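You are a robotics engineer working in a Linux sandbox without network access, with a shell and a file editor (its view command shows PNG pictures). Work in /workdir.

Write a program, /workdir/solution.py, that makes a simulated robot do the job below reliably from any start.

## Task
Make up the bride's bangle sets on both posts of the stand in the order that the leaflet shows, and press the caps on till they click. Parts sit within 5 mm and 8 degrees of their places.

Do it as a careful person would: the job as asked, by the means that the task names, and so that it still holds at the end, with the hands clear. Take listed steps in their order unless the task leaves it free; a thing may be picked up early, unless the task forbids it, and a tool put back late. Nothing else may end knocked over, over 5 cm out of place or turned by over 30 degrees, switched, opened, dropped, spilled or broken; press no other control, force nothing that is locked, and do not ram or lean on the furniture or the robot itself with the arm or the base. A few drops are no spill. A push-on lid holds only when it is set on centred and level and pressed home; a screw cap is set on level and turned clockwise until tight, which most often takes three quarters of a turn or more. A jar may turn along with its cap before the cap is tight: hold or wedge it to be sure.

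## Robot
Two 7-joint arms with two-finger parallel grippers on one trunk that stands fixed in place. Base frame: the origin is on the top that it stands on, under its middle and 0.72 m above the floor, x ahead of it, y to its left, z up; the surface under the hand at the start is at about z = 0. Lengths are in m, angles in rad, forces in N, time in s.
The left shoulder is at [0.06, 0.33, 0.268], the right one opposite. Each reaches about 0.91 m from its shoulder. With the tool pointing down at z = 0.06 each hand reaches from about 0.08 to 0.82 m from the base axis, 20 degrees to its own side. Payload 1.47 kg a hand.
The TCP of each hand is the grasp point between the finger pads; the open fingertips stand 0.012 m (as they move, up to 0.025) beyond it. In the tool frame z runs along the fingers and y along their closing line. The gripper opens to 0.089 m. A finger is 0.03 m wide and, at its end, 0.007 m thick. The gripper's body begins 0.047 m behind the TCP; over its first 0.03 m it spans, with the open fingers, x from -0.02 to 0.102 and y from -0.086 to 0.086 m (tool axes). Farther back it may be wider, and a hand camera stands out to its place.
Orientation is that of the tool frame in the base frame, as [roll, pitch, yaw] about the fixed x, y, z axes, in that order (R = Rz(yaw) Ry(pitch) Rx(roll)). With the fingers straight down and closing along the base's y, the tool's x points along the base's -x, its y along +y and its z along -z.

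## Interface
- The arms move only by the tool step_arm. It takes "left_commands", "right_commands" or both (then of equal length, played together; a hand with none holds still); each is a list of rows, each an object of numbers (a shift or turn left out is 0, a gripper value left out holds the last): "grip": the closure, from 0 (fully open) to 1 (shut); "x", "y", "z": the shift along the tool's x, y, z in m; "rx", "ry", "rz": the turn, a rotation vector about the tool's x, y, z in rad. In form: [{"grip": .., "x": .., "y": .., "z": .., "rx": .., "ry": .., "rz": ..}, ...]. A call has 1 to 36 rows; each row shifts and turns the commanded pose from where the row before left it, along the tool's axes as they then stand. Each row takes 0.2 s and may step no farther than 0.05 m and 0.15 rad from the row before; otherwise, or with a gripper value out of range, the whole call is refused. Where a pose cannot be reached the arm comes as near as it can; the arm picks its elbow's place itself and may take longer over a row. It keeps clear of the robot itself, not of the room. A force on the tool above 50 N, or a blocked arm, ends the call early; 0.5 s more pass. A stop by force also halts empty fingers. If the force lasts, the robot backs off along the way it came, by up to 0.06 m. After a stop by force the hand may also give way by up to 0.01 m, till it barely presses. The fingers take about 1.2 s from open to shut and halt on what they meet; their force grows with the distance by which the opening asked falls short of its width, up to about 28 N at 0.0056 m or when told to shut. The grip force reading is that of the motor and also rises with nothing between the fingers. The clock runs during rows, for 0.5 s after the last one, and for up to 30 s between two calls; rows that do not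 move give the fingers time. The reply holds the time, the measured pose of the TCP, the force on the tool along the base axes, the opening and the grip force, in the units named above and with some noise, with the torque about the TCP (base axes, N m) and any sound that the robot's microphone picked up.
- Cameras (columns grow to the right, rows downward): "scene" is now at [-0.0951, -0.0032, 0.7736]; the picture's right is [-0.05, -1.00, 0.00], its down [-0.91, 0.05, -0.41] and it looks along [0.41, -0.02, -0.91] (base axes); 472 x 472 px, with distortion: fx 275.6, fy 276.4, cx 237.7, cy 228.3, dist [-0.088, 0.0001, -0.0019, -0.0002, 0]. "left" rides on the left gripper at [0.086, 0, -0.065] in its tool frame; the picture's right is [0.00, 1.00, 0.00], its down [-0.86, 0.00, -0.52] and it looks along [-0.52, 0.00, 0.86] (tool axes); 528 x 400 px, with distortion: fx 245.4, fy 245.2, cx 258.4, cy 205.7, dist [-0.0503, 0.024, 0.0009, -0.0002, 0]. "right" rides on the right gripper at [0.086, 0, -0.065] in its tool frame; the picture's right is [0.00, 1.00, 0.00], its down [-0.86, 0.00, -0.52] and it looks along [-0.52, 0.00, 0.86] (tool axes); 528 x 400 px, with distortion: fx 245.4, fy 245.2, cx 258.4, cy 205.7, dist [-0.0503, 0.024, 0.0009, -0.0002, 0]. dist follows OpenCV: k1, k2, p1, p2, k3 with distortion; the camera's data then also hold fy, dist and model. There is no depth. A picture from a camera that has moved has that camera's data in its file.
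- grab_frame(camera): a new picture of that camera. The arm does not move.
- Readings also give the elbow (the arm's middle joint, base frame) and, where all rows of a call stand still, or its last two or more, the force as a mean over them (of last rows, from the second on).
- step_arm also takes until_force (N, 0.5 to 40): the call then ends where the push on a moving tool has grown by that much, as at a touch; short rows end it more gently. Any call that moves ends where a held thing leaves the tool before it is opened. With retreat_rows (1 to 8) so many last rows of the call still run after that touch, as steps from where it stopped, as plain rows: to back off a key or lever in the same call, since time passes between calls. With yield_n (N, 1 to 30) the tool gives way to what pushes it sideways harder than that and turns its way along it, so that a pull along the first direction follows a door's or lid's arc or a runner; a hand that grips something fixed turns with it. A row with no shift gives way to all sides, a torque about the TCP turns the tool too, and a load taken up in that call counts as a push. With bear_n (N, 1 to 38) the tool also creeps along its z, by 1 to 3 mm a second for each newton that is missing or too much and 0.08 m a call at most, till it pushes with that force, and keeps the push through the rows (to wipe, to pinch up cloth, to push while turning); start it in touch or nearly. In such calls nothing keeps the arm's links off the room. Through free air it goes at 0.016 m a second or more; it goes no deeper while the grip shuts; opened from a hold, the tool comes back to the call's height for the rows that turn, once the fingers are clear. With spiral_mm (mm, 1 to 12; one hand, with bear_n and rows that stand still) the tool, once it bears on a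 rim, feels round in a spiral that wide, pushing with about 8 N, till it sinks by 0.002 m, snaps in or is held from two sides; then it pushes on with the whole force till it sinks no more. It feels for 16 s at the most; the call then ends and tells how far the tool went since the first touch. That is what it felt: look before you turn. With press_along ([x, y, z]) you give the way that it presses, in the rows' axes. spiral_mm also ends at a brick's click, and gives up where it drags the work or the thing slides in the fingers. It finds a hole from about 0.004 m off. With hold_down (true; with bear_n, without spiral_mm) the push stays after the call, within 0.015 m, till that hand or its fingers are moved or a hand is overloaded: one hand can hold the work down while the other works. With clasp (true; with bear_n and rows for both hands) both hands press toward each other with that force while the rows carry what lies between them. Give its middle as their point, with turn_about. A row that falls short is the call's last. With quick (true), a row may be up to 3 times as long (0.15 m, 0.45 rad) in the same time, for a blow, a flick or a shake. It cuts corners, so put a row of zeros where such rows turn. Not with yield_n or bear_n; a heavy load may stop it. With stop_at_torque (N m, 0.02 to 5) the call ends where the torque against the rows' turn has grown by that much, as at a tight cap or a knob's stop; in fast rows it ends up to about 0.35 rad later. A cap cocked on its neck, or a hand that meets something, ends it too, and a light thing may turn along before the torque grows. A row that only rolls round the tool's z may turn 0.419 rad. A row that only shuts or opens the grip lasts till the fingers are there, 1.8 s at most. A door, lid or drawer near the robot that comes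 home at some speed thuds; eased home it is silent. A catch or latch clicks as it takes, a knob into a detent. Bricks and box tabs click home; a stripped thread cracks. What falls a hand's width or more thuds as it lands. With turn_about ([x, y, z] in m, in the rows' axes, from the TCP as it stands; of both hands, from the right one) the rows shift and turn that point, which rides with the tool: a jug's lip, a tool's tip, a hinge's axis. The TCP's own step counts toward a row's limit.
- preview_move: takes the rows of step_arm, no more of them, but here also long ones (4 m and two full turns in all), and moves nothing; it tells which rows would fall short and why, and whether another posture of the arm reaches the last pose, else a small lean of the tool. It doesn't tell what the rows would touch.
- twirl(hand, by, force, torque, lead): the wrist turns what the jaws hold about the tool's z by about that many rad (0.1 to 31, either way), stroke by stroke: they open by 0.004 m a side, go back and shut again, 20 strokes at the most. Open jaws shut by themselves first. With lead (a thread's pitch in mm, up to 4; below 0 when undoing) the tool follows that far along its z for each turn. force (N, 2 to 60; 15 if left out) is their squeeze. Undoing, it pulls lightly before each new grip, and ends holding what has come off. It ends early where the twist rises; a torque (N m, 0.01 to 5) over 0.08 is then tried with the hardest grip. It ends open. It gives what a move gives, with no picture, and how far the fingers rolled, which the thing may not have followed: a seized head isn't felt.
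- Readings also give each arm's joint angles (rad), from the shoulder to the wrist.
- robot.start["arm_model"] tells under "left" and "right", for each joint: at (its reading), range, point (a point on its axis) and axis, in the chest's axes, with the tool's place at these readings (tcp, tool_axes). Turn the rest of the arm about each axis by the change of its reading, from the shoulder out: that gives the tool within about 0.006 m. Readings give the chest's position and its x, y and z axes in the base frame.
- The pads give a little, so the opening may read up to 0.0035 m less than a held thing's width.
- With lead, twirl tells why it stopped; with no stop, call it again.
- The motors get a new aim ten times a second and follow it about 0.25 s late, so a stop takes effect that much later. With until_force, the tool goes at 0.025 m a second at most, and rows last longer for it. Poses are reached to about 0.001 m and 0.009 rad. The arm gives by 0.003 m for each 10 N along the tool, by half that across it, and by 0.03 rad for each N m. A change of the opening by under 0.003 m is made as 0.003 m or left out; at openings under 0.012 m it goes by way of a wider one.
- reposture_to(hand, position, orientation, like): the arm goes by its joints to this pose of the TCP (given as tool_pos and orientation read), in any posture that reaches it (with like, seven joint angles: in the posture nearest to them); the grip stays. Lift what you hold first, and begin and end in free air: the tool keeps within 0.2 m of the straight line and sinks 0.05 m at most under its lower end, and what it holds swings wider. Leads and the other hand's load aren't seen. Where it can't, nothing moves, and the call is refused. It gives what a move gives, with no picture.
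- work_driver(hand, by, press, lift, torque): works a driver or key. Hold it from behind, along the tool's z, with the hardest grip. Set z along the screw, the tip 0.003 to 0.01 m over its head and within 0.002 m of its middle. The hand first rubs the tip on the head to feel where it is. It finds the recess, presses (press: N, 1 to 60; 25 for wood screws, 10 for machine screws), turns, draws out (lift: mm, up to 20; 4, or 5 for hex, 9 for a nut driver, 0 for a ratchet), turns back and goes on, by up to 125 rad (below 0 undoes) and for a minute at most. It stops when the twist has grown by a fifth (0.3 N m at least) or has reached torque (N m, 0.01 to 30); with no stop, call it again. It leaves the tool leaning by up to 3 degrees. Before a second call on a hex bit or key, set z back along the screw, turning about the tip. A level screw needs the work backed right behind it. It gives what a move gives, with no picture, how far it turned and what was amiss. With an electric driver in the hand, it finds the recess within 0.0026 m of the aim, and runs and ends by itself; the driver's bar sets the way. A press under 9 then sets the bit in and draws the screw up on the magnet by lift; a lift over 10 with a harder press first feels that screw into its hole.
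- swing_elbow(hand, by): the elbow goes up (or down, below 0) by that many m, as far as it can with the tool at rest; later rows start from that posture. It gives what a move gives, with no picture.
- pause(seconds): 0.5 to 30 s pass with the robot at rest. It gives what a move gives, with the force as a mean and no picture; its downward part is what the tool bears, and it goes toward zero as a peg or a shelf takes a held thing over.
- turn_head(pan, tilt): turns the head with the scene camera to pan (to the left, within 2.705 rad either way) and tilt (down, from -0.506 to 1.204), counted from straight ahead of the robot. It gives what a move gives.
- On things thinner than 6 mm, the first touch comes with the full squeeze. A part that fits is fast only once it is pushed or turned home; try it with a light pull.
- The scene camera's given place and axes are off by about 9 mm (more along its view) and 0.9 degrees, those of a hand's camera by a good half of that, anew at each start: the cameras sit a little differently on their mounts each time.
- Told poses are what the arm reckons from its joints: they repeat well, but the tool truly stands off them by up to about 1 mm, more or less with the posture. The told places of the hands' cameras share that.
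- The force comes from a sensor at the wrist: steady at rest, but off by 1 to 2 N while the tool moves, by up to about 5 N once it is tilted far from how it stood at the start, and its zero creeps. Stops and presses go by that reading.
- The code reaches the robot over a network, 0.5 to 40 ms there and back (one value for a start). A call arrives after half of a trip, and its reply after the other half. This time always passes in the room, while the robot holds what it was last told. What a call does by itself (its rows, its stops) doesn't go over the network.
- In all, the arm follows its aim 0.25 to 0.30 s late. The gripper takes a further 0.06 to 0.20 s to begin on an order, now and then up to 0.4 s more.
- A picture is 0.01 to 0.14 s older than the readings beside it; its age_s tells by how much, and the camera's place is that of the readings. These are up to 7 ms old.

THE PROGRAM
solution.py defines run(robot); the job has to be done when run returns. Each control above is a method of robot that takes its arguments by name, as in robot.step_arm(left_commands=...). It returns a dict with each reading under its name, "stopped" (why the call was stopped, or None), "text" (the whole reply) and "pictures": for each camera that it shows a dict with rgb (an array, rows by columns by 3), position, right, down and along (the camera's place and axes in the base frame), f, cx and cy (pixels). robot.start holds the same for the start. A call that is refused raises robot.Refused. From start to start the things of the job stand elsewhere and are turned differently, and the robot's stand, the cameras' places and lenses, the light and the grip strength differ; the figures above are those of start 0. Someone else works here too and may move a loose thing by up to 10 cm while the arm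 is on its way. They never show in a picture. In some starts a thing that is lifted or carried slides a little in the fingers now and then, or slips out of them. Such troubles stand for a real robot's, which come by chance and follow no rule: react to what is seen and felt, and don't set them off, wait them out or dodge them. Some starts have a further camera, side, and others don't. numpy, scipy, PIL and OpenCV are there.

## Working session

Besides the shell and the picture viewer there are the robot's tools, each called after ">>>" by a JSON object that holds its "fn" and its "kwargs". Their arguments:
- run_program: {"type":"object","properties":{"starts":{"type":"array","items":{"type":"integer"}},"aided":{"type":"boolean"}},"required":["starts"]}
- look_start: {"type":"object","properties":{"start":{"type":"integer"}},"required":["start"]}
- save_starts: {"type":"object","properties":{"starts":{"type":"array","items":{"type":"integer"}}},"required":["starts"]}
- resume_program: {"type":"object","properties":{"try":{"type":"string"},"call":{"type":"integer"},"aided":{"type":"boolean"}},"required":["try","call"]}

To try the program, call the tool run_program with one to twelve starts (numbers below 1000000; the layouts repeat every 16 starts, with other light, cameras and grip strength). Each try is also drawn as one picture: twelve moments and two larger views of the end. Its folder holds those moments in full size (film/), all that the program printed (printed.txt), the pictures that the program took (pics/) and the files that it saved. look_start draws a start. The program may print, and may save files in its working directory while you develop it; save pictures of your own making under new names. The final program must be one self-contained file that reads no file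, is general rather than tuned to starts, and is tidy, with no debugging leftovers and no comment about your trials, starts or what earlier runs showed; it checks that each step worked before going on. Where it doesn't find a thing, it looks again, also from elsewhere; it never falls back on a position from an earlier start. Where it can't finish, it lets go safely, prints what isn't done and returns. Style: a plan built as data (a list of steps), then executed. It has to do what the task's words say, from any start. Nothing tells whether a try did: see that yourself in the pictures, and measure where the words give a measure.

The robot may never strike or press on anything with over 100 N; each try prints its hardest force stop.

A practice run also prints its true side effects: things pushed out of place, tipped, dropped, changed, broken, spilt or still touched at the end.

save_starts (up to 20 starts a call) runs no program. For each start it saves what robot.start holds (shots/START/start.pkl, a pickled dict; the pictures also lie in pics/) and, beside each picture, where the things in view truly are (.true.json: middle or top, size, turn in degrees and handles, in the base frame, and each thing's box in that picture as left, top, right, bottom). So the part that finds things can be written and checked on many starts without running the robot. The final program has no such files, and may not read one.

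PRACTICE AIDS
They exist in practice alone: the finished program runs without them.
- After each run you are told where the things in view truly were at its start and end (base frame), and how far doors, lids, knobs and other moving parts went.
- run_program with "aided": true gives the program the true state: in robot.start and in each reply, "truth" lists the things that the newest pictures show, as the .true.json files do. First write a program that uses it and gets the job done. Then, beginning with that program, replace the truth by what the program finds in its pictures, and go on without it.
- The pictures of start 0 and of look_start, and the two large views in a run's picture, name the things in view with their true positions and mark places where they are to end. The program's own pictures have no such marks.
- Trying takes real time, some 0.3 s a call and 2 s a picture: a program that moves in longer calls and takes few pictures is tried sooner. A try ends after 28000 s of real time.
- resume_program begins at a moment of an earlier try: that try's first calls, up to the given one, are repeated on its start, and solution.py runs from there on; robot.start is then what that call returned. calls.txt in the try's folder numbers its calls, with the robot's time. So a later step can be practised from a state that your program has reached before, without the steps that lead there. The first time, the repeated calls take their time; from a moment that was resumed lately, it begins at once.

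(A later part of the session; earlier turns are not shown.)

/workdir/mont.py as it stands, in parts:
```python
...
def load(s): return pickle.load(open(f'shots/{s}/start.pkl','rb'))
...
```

View /workdir/v/scene0.jpg

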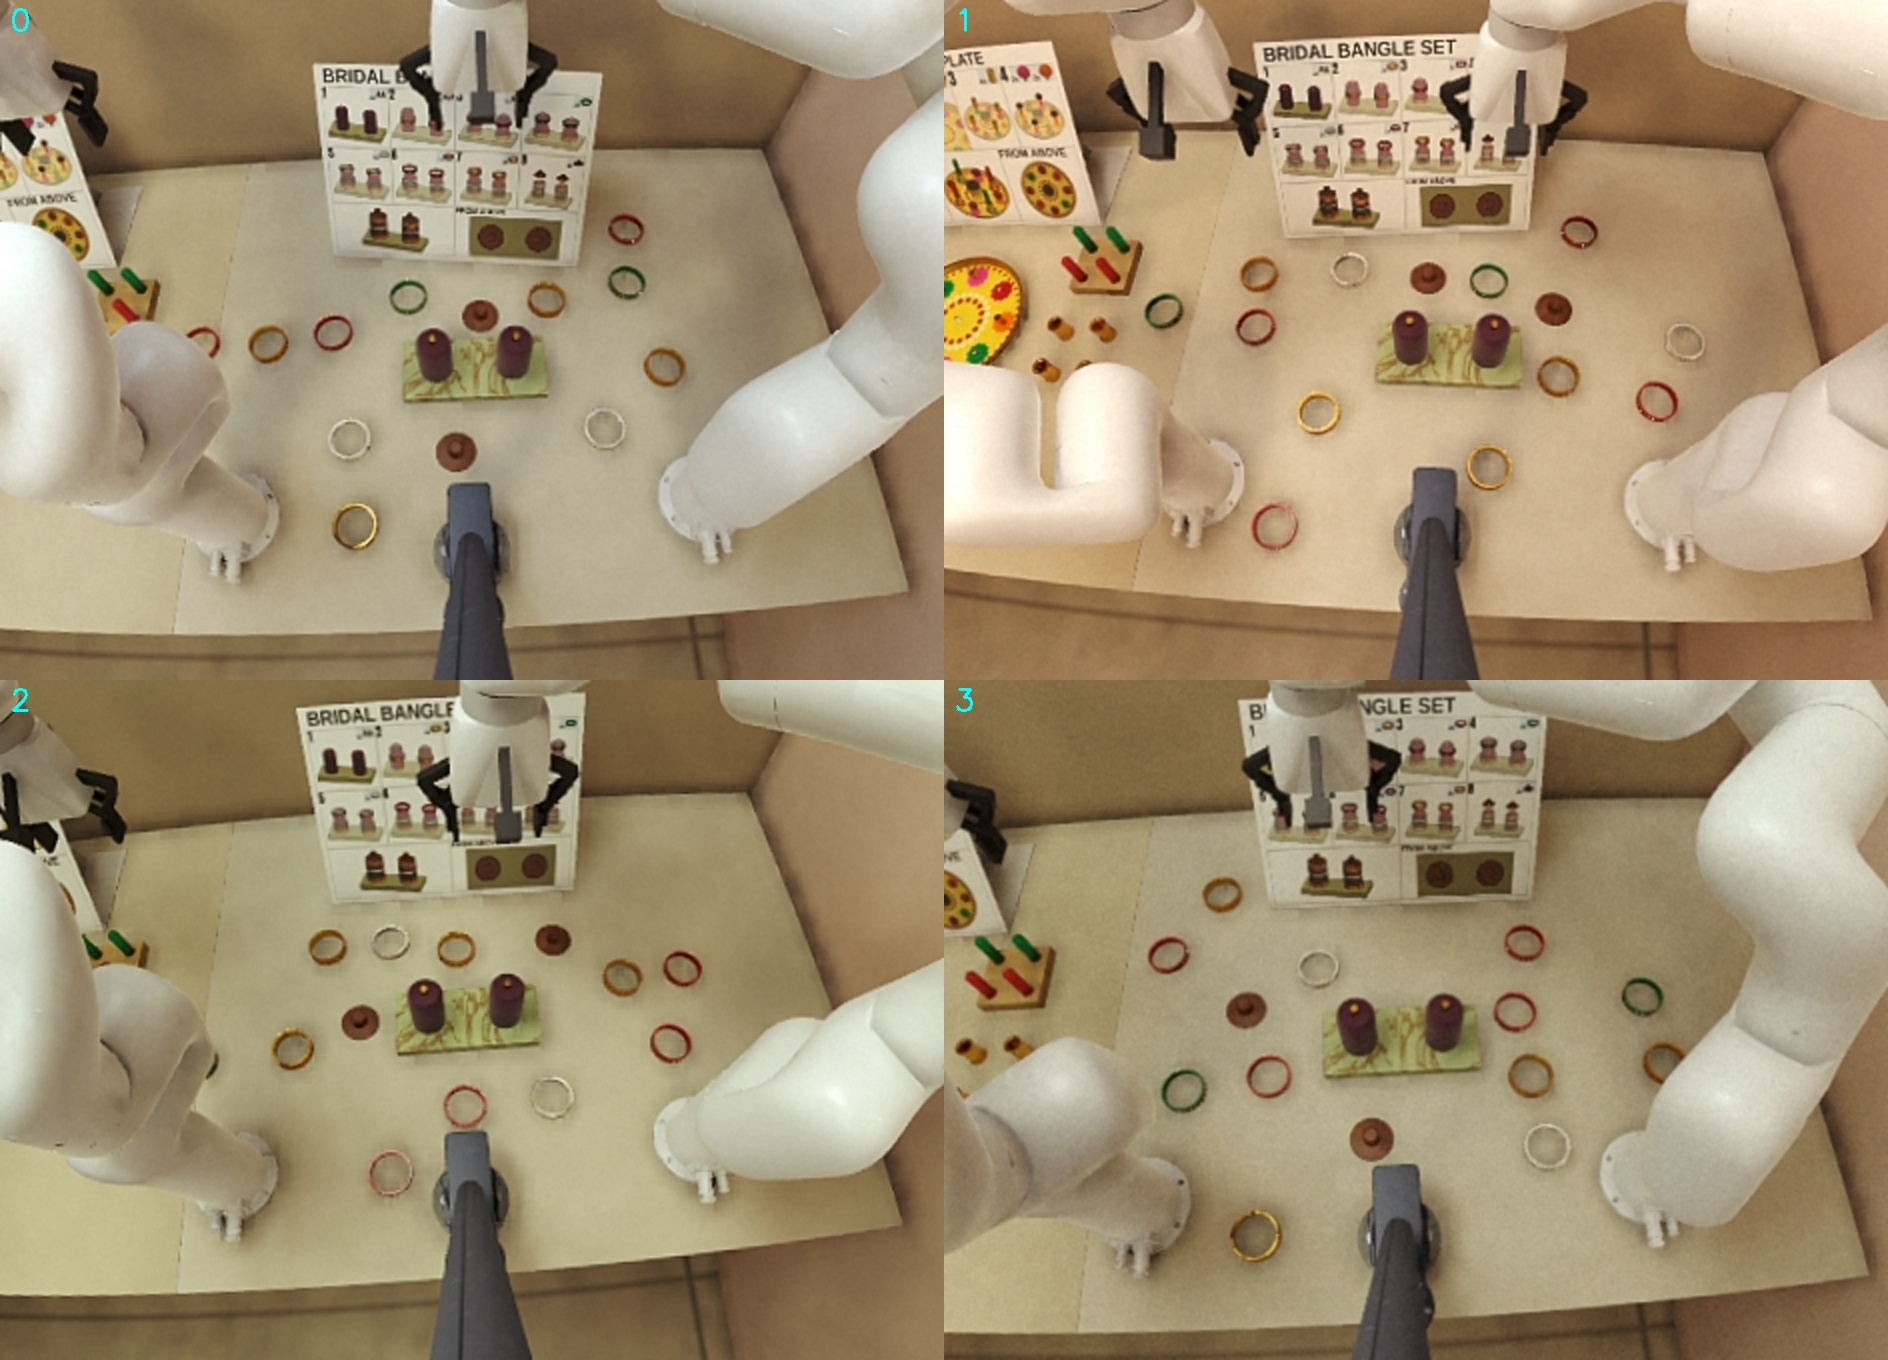

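View /workdir/v/scene1.jpg

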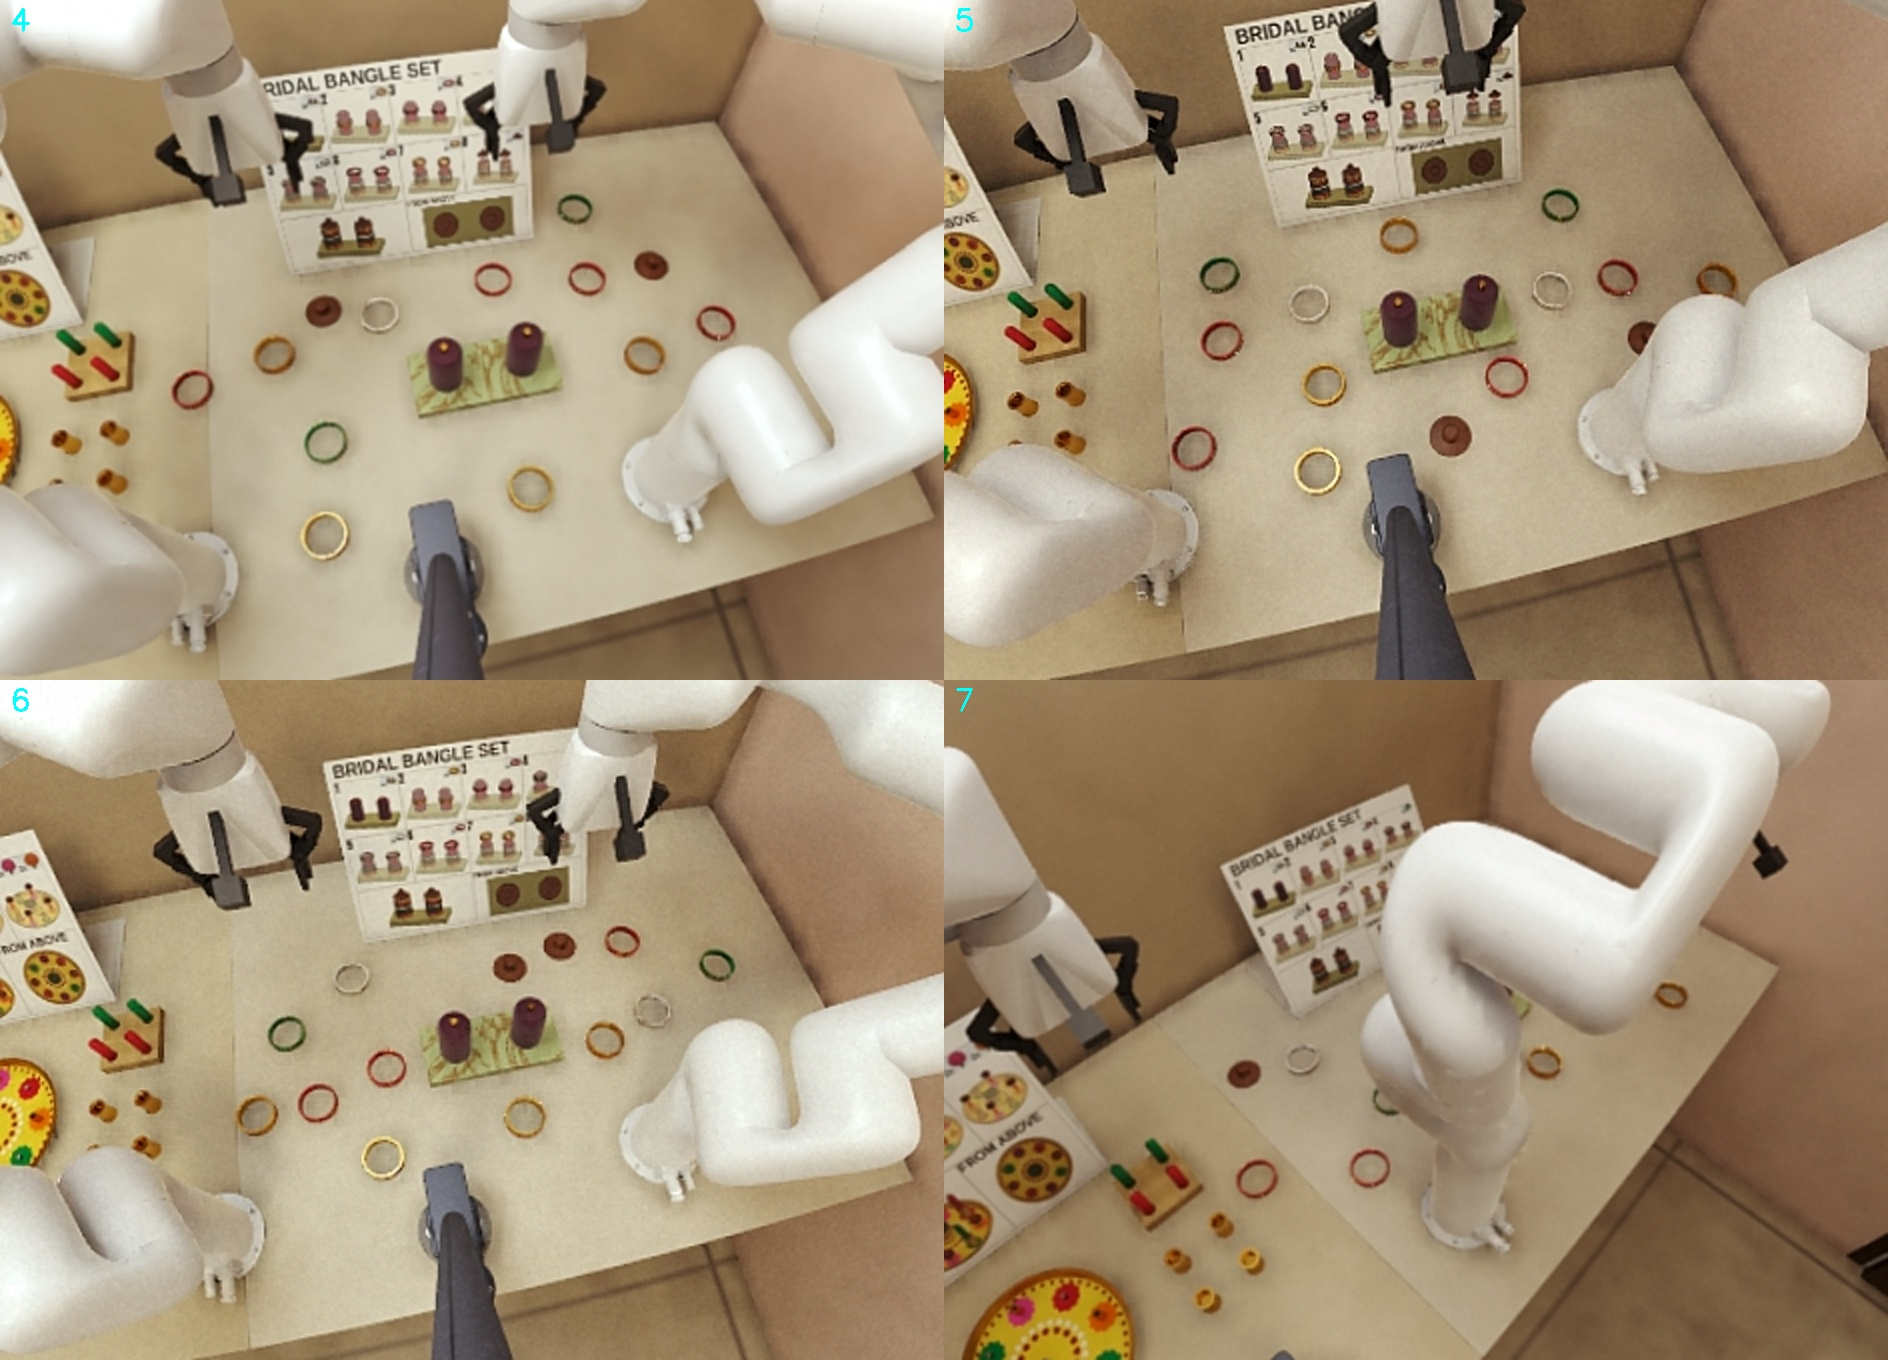

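View /workdir/v/scene2.jpg

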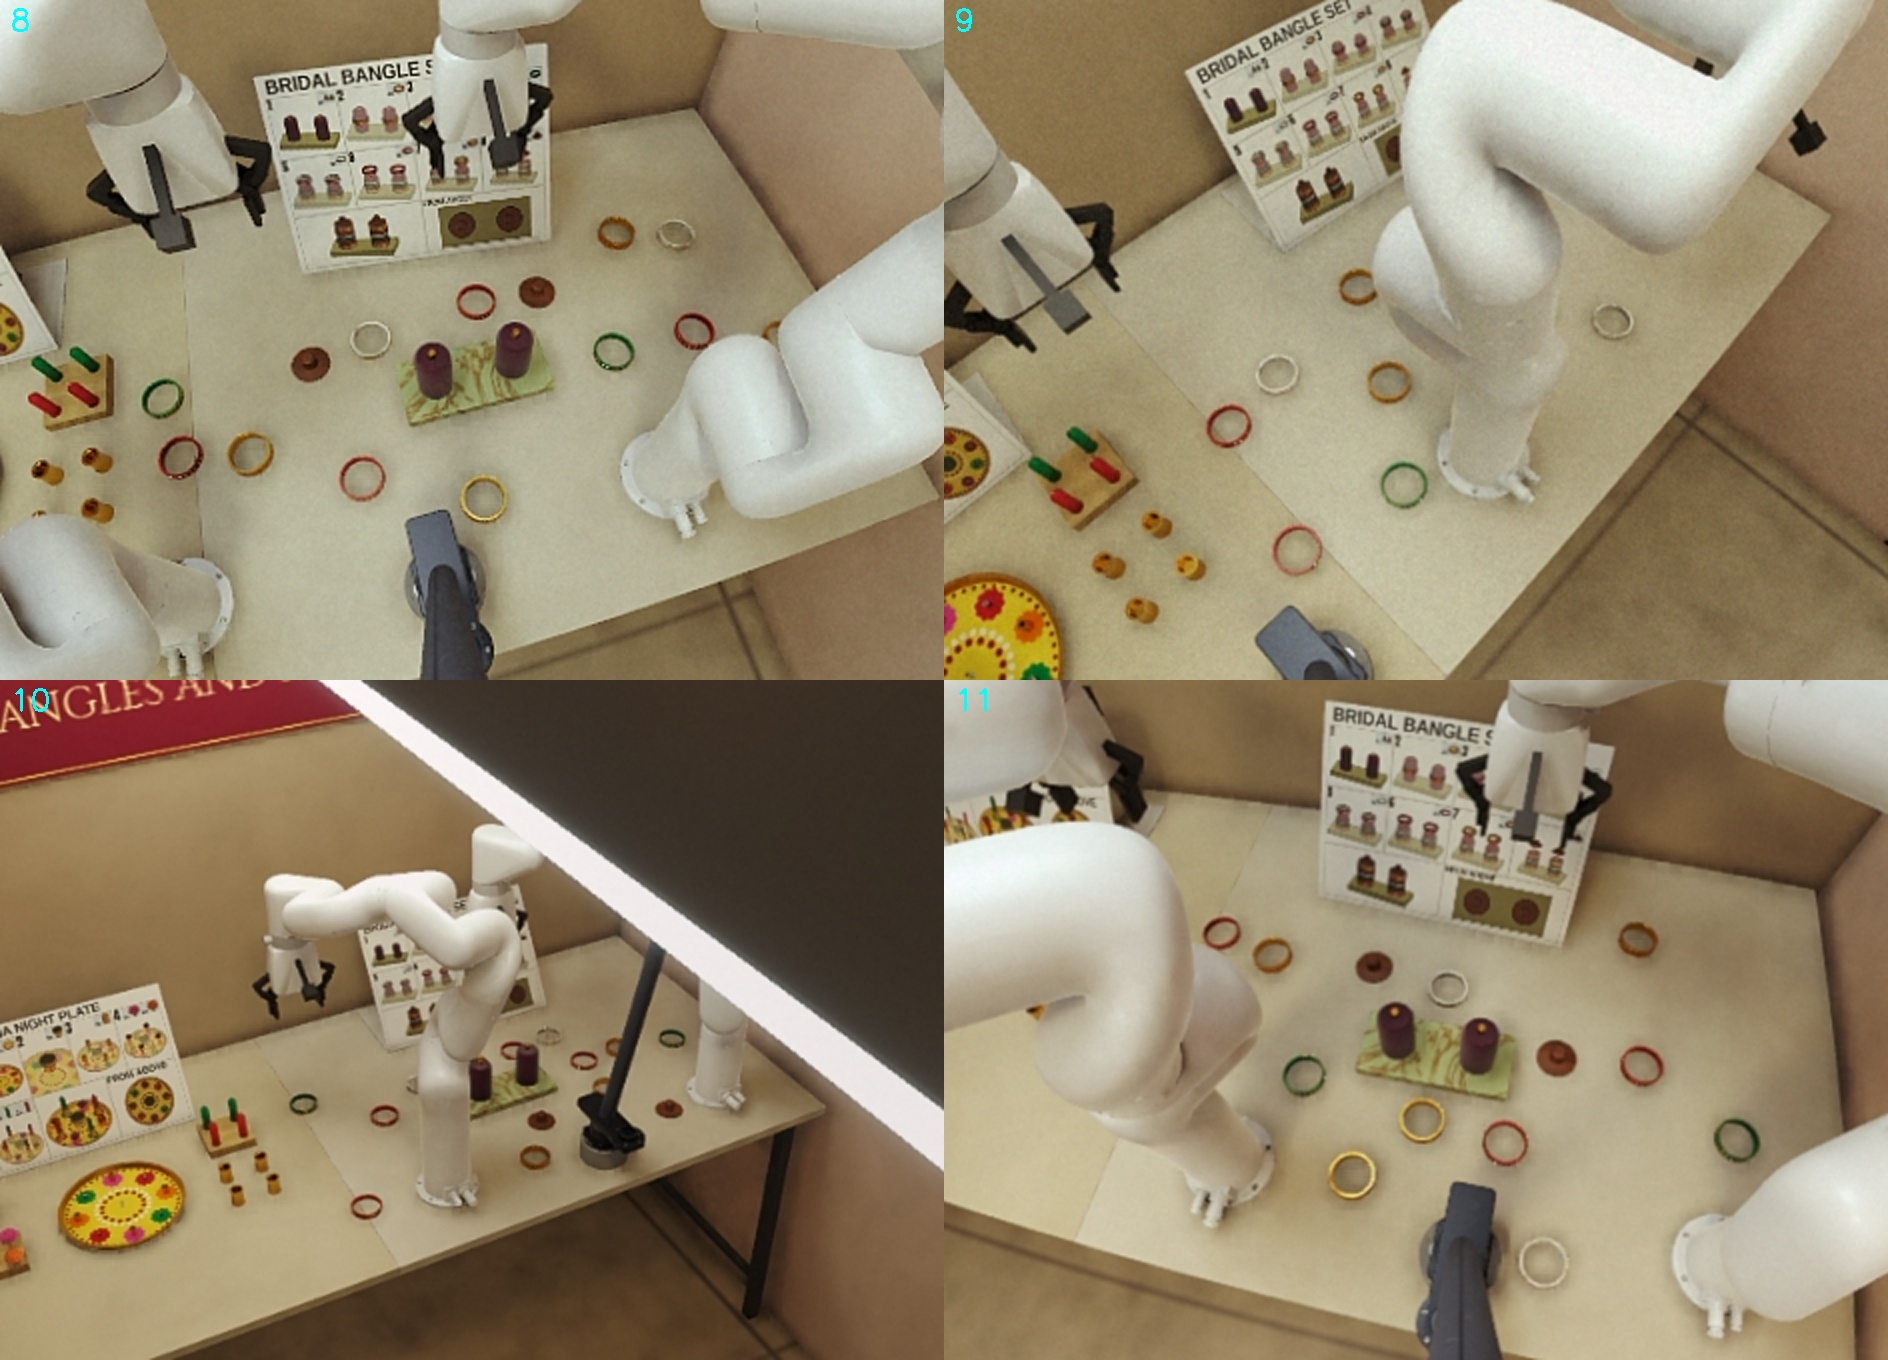

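View /workdir/v/scene3.jpg

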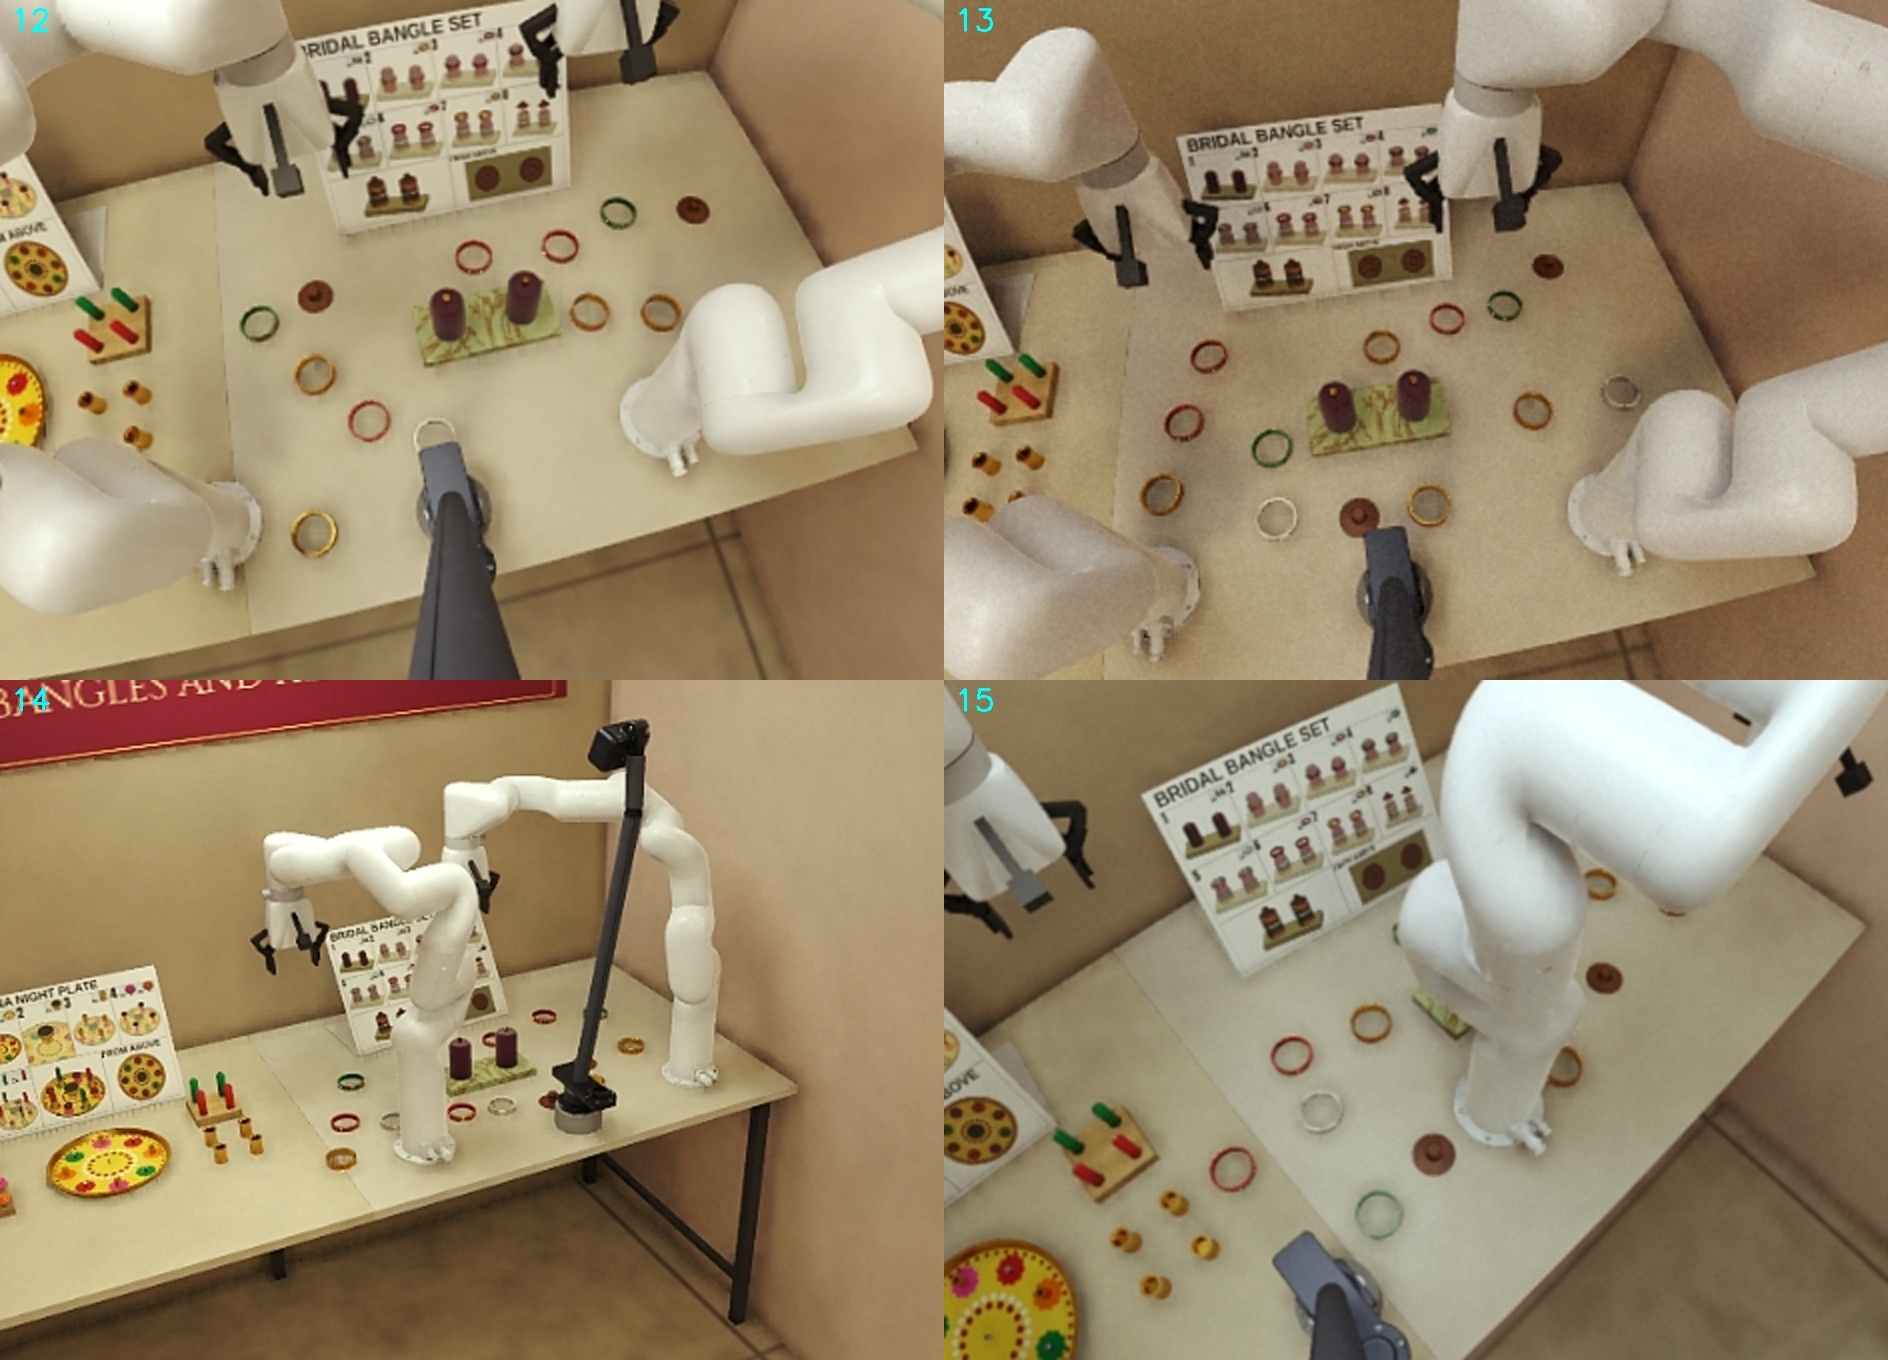

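```bash
cd /workdir; cat > lay.py <<'E'
import json,glob,pickle,cv2,numpy as np
def truth(s):
    T={}
    for f in glob.glob(f'shots/{s}/pics/*.true.json'):
        for t in json.load(open(f))['things']:
            T[(t['name'],tuple(t['centre']))]=t
    return list(T.values())
if __name__=='__main__':
  ims=[]
  for s in range(16):
    d=pickle.load(open(f'shots/{s}/start.pkl','rb'))
    print(s,d['left_tool_pos'],d['right_tool_pos'],d.get('head pan, tilt'),d['pictures']['scene']['position'],d['pictures']['scene']['f'],d['pictures']['left']['f'],d['pictures']['left']['cx'],d['chest position'])
    im=np.full((300,480,3),255,np.uint8); k=280
    P=lambda x,y:(int(180-y*k),int(250-x*k))
    for y in(.33,-.33): cv2.circle(im,P(.06,y),int(.063*k),(0,0,0),2); cv2.circle(im,P(.06,y),int(.7*k),(200,200,200),1);cv2.circle(im,P(.06,y),int(.2*k),(200,200,200),1)
    cv2.circle(im,P(0,0),int(.05*k),(0,0,0),2)
    for t in truth(s):
        c=t['centre'];col={'kara bangle':(0,170,220),'lac bangle':(0,0,220),'pearl bangle':(150,150,150),'post cap':(0,60,120)}.get(t['name'])
        if col: cv2.circle(im,P(*c[:2]),int(.031*k),col,-1 if 'cap' in t['name'] else 2)
        else:
            a=np.radians(t['yaw']);u=np.array([np.cos(a),np.sin(a)]);v=np.array([-u[1],u[0]])
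            pts=[P(*(np.array(c[:2])+i*u*t['size'][0]/2+j*v*t['size'][1]/2)) for i,j in((1,1),(1,-1),(-1,-1),(-1,1))]
            cv2.polylines(im,[np.array(pts)],True,(200,0,0))
    for h in('left','right'): cv2.drawMarker(im,P(*d[h+'_tool_pos'][:2]),(0,160,0),0,8)
    cv2.putText(im,str(s),(5,20),0,.7,(0,0,0),2);cv2.rectangle(im,(0,0),(479,299),(0,0,0))
    ims.append(im)
  cv2.imwrite('v/lay.png',np.vstack([np.hstack(ims[i:i+4]) for i in range(0,16,4)]))
E
python3 lay.py; python3 -c "
import pickle,cv2,numpy as np
ims=[]
for s in (1,2,3,11):
    d=pickle.load(open(f'shots/{s}/start.pkl','rb'))
    ims.append(cv2.resize(d['pictures']['right']['rgb'][::-1,::-1,::-1],None,fx=1.7,fy=1.7,interpolation=cv2.INTER_CUBIC))
cv2.imwrite('v/leaf.jpg',np.vstack([np.hstack(ims[:2]),np.hstack(ims[2:])]))
"
```

```text
0 [0.4284, 0.4587, 0.3602] [0.4618, -0.0289, 0.323] [-0.051, 1.147] [-0.0951 -0.0032  0.7736] 275.6 245.4 258.4 [0.0001, 0.0002, 0.2681]
1 [0.3752, 0.2701, 0.3305] [0.4571, -0.0723, 0.2638] [0.045, 1.162] [-0.0962  0.0029  0.7727] 280.5 245.4 258.4 [0.0001, -0.0001, 0.268]
2 [0.4469, 0.4596, 0.2774] [0.3872, -0.0618, 0.2876] [-0.087, 1.18] [-0.098  -0.0054  0.7715] 268.3 245.4 258.4 [-0.0001, 0.0002, 0.268]
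3 [0.3825, 0.4588, 0.3172] [0.4597, 0.0563, 0.2652] [-0.054, 1.162] [-0.0964 -0.0035  0.7726] 303.2 245.4 258.4 [0.0, 0.0002, 0.2681]
4 [0.4429, 0.133, 0.2853] [0.4569, -0.2113, 0.2718] [-0.222, 1.117] [-0.0942 -0.0149  0.7756] 281.2 245.4 258.4 [-0.0001, 0.0, 0.268]
5 [0.4084, 0.2177, 0.2974] [0.3709, -0.1235, 0.3671] [-0.237, 1.201] [-0.1011 -0.0142  0.7702] 284.0 245.4 258.4 [-0.0, -0.0001, 0.2677]
6 [0.3672, 0.1363, 0.3452] [0.383, -0.2595, 0.3022] [-0.204, 1.127] [-0.0939 -0.0136  0.7734] 269.3 245.4 258.4 [-0.0001, 0.0, 0.268]
7 [0.3842, -0.0762, 0.3638] [0.0684, -0.7304, 0.3643] [-0.798, 0.923] [-0.1028 -0.0587  0.79  ] 270.2 245.4 258.4 [0.0, 0.0001, 0.268]
8 [0.3654, 0.1406, 0.332] [0.4323, -0.1647, 0.2781] [-0.262, 1.107] [-0.094  -0.0177  0.7762] 285.8 245.4 258.4 [-0.0001, 0.0, 0.268]
9 [0.388, -0.0529, 0.3081] [0.0682, -0.7303, 0.2636] [-0.785, 1.075] [-0.1099 -0.0501  0.7785] 300.7 245.4 258.4 [0.0, 0.0, 0.2681]
10 [0.4173, 0.486, 0.278] [0.3877, 0.056, 0.2981] None [-1.5257  1.0688  1.5777] 590.0 245.4 258.4 [0.0001, -0.0001, 0.2681]
11 [0.3739, 0.5205, 0.3115] [0.4625, 0.0193, 0.2778] [0.222, 1.117] [-0.0942  0.0149  0.7755] 292.0 245.4 258.4 [0.0001, 0.0001, 0.2681]
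12 [0.3836, 0.0808, 0.2859] [0.3817, -0.262, 0.346] [-0.25, 1.192] [-0.1006 -0.0151  0.7708] 269.1 245.4 258.4 [0.0001, -0.0, 0.268]
13 [0.4061, 0.2211, 0.2746] [0.3561, -0.1625, 0.3379] [-0.168, 1.065] [-0.0894 -0.012   0.7792] 268.4 245.4 258.4 [-0.0001, -0.0, 0.268]
14 [0.4312, 0.4586, 0.301] [0.3846, 0.0706, 0.361] None [-1.8253  1.1277  1.2937] 590.0 245.4 258.4 [-0.0, 0.0001, 0.2678]
15 [0.462, -0.0176, 0.3341] [0.0677, -0.7301, 0.3089] [-0.737, 1.098] [-0.1088 -0.0464  0.7769] 293.4 245.4 258.4 [0.0001, -0.0001, 0.2681]
```

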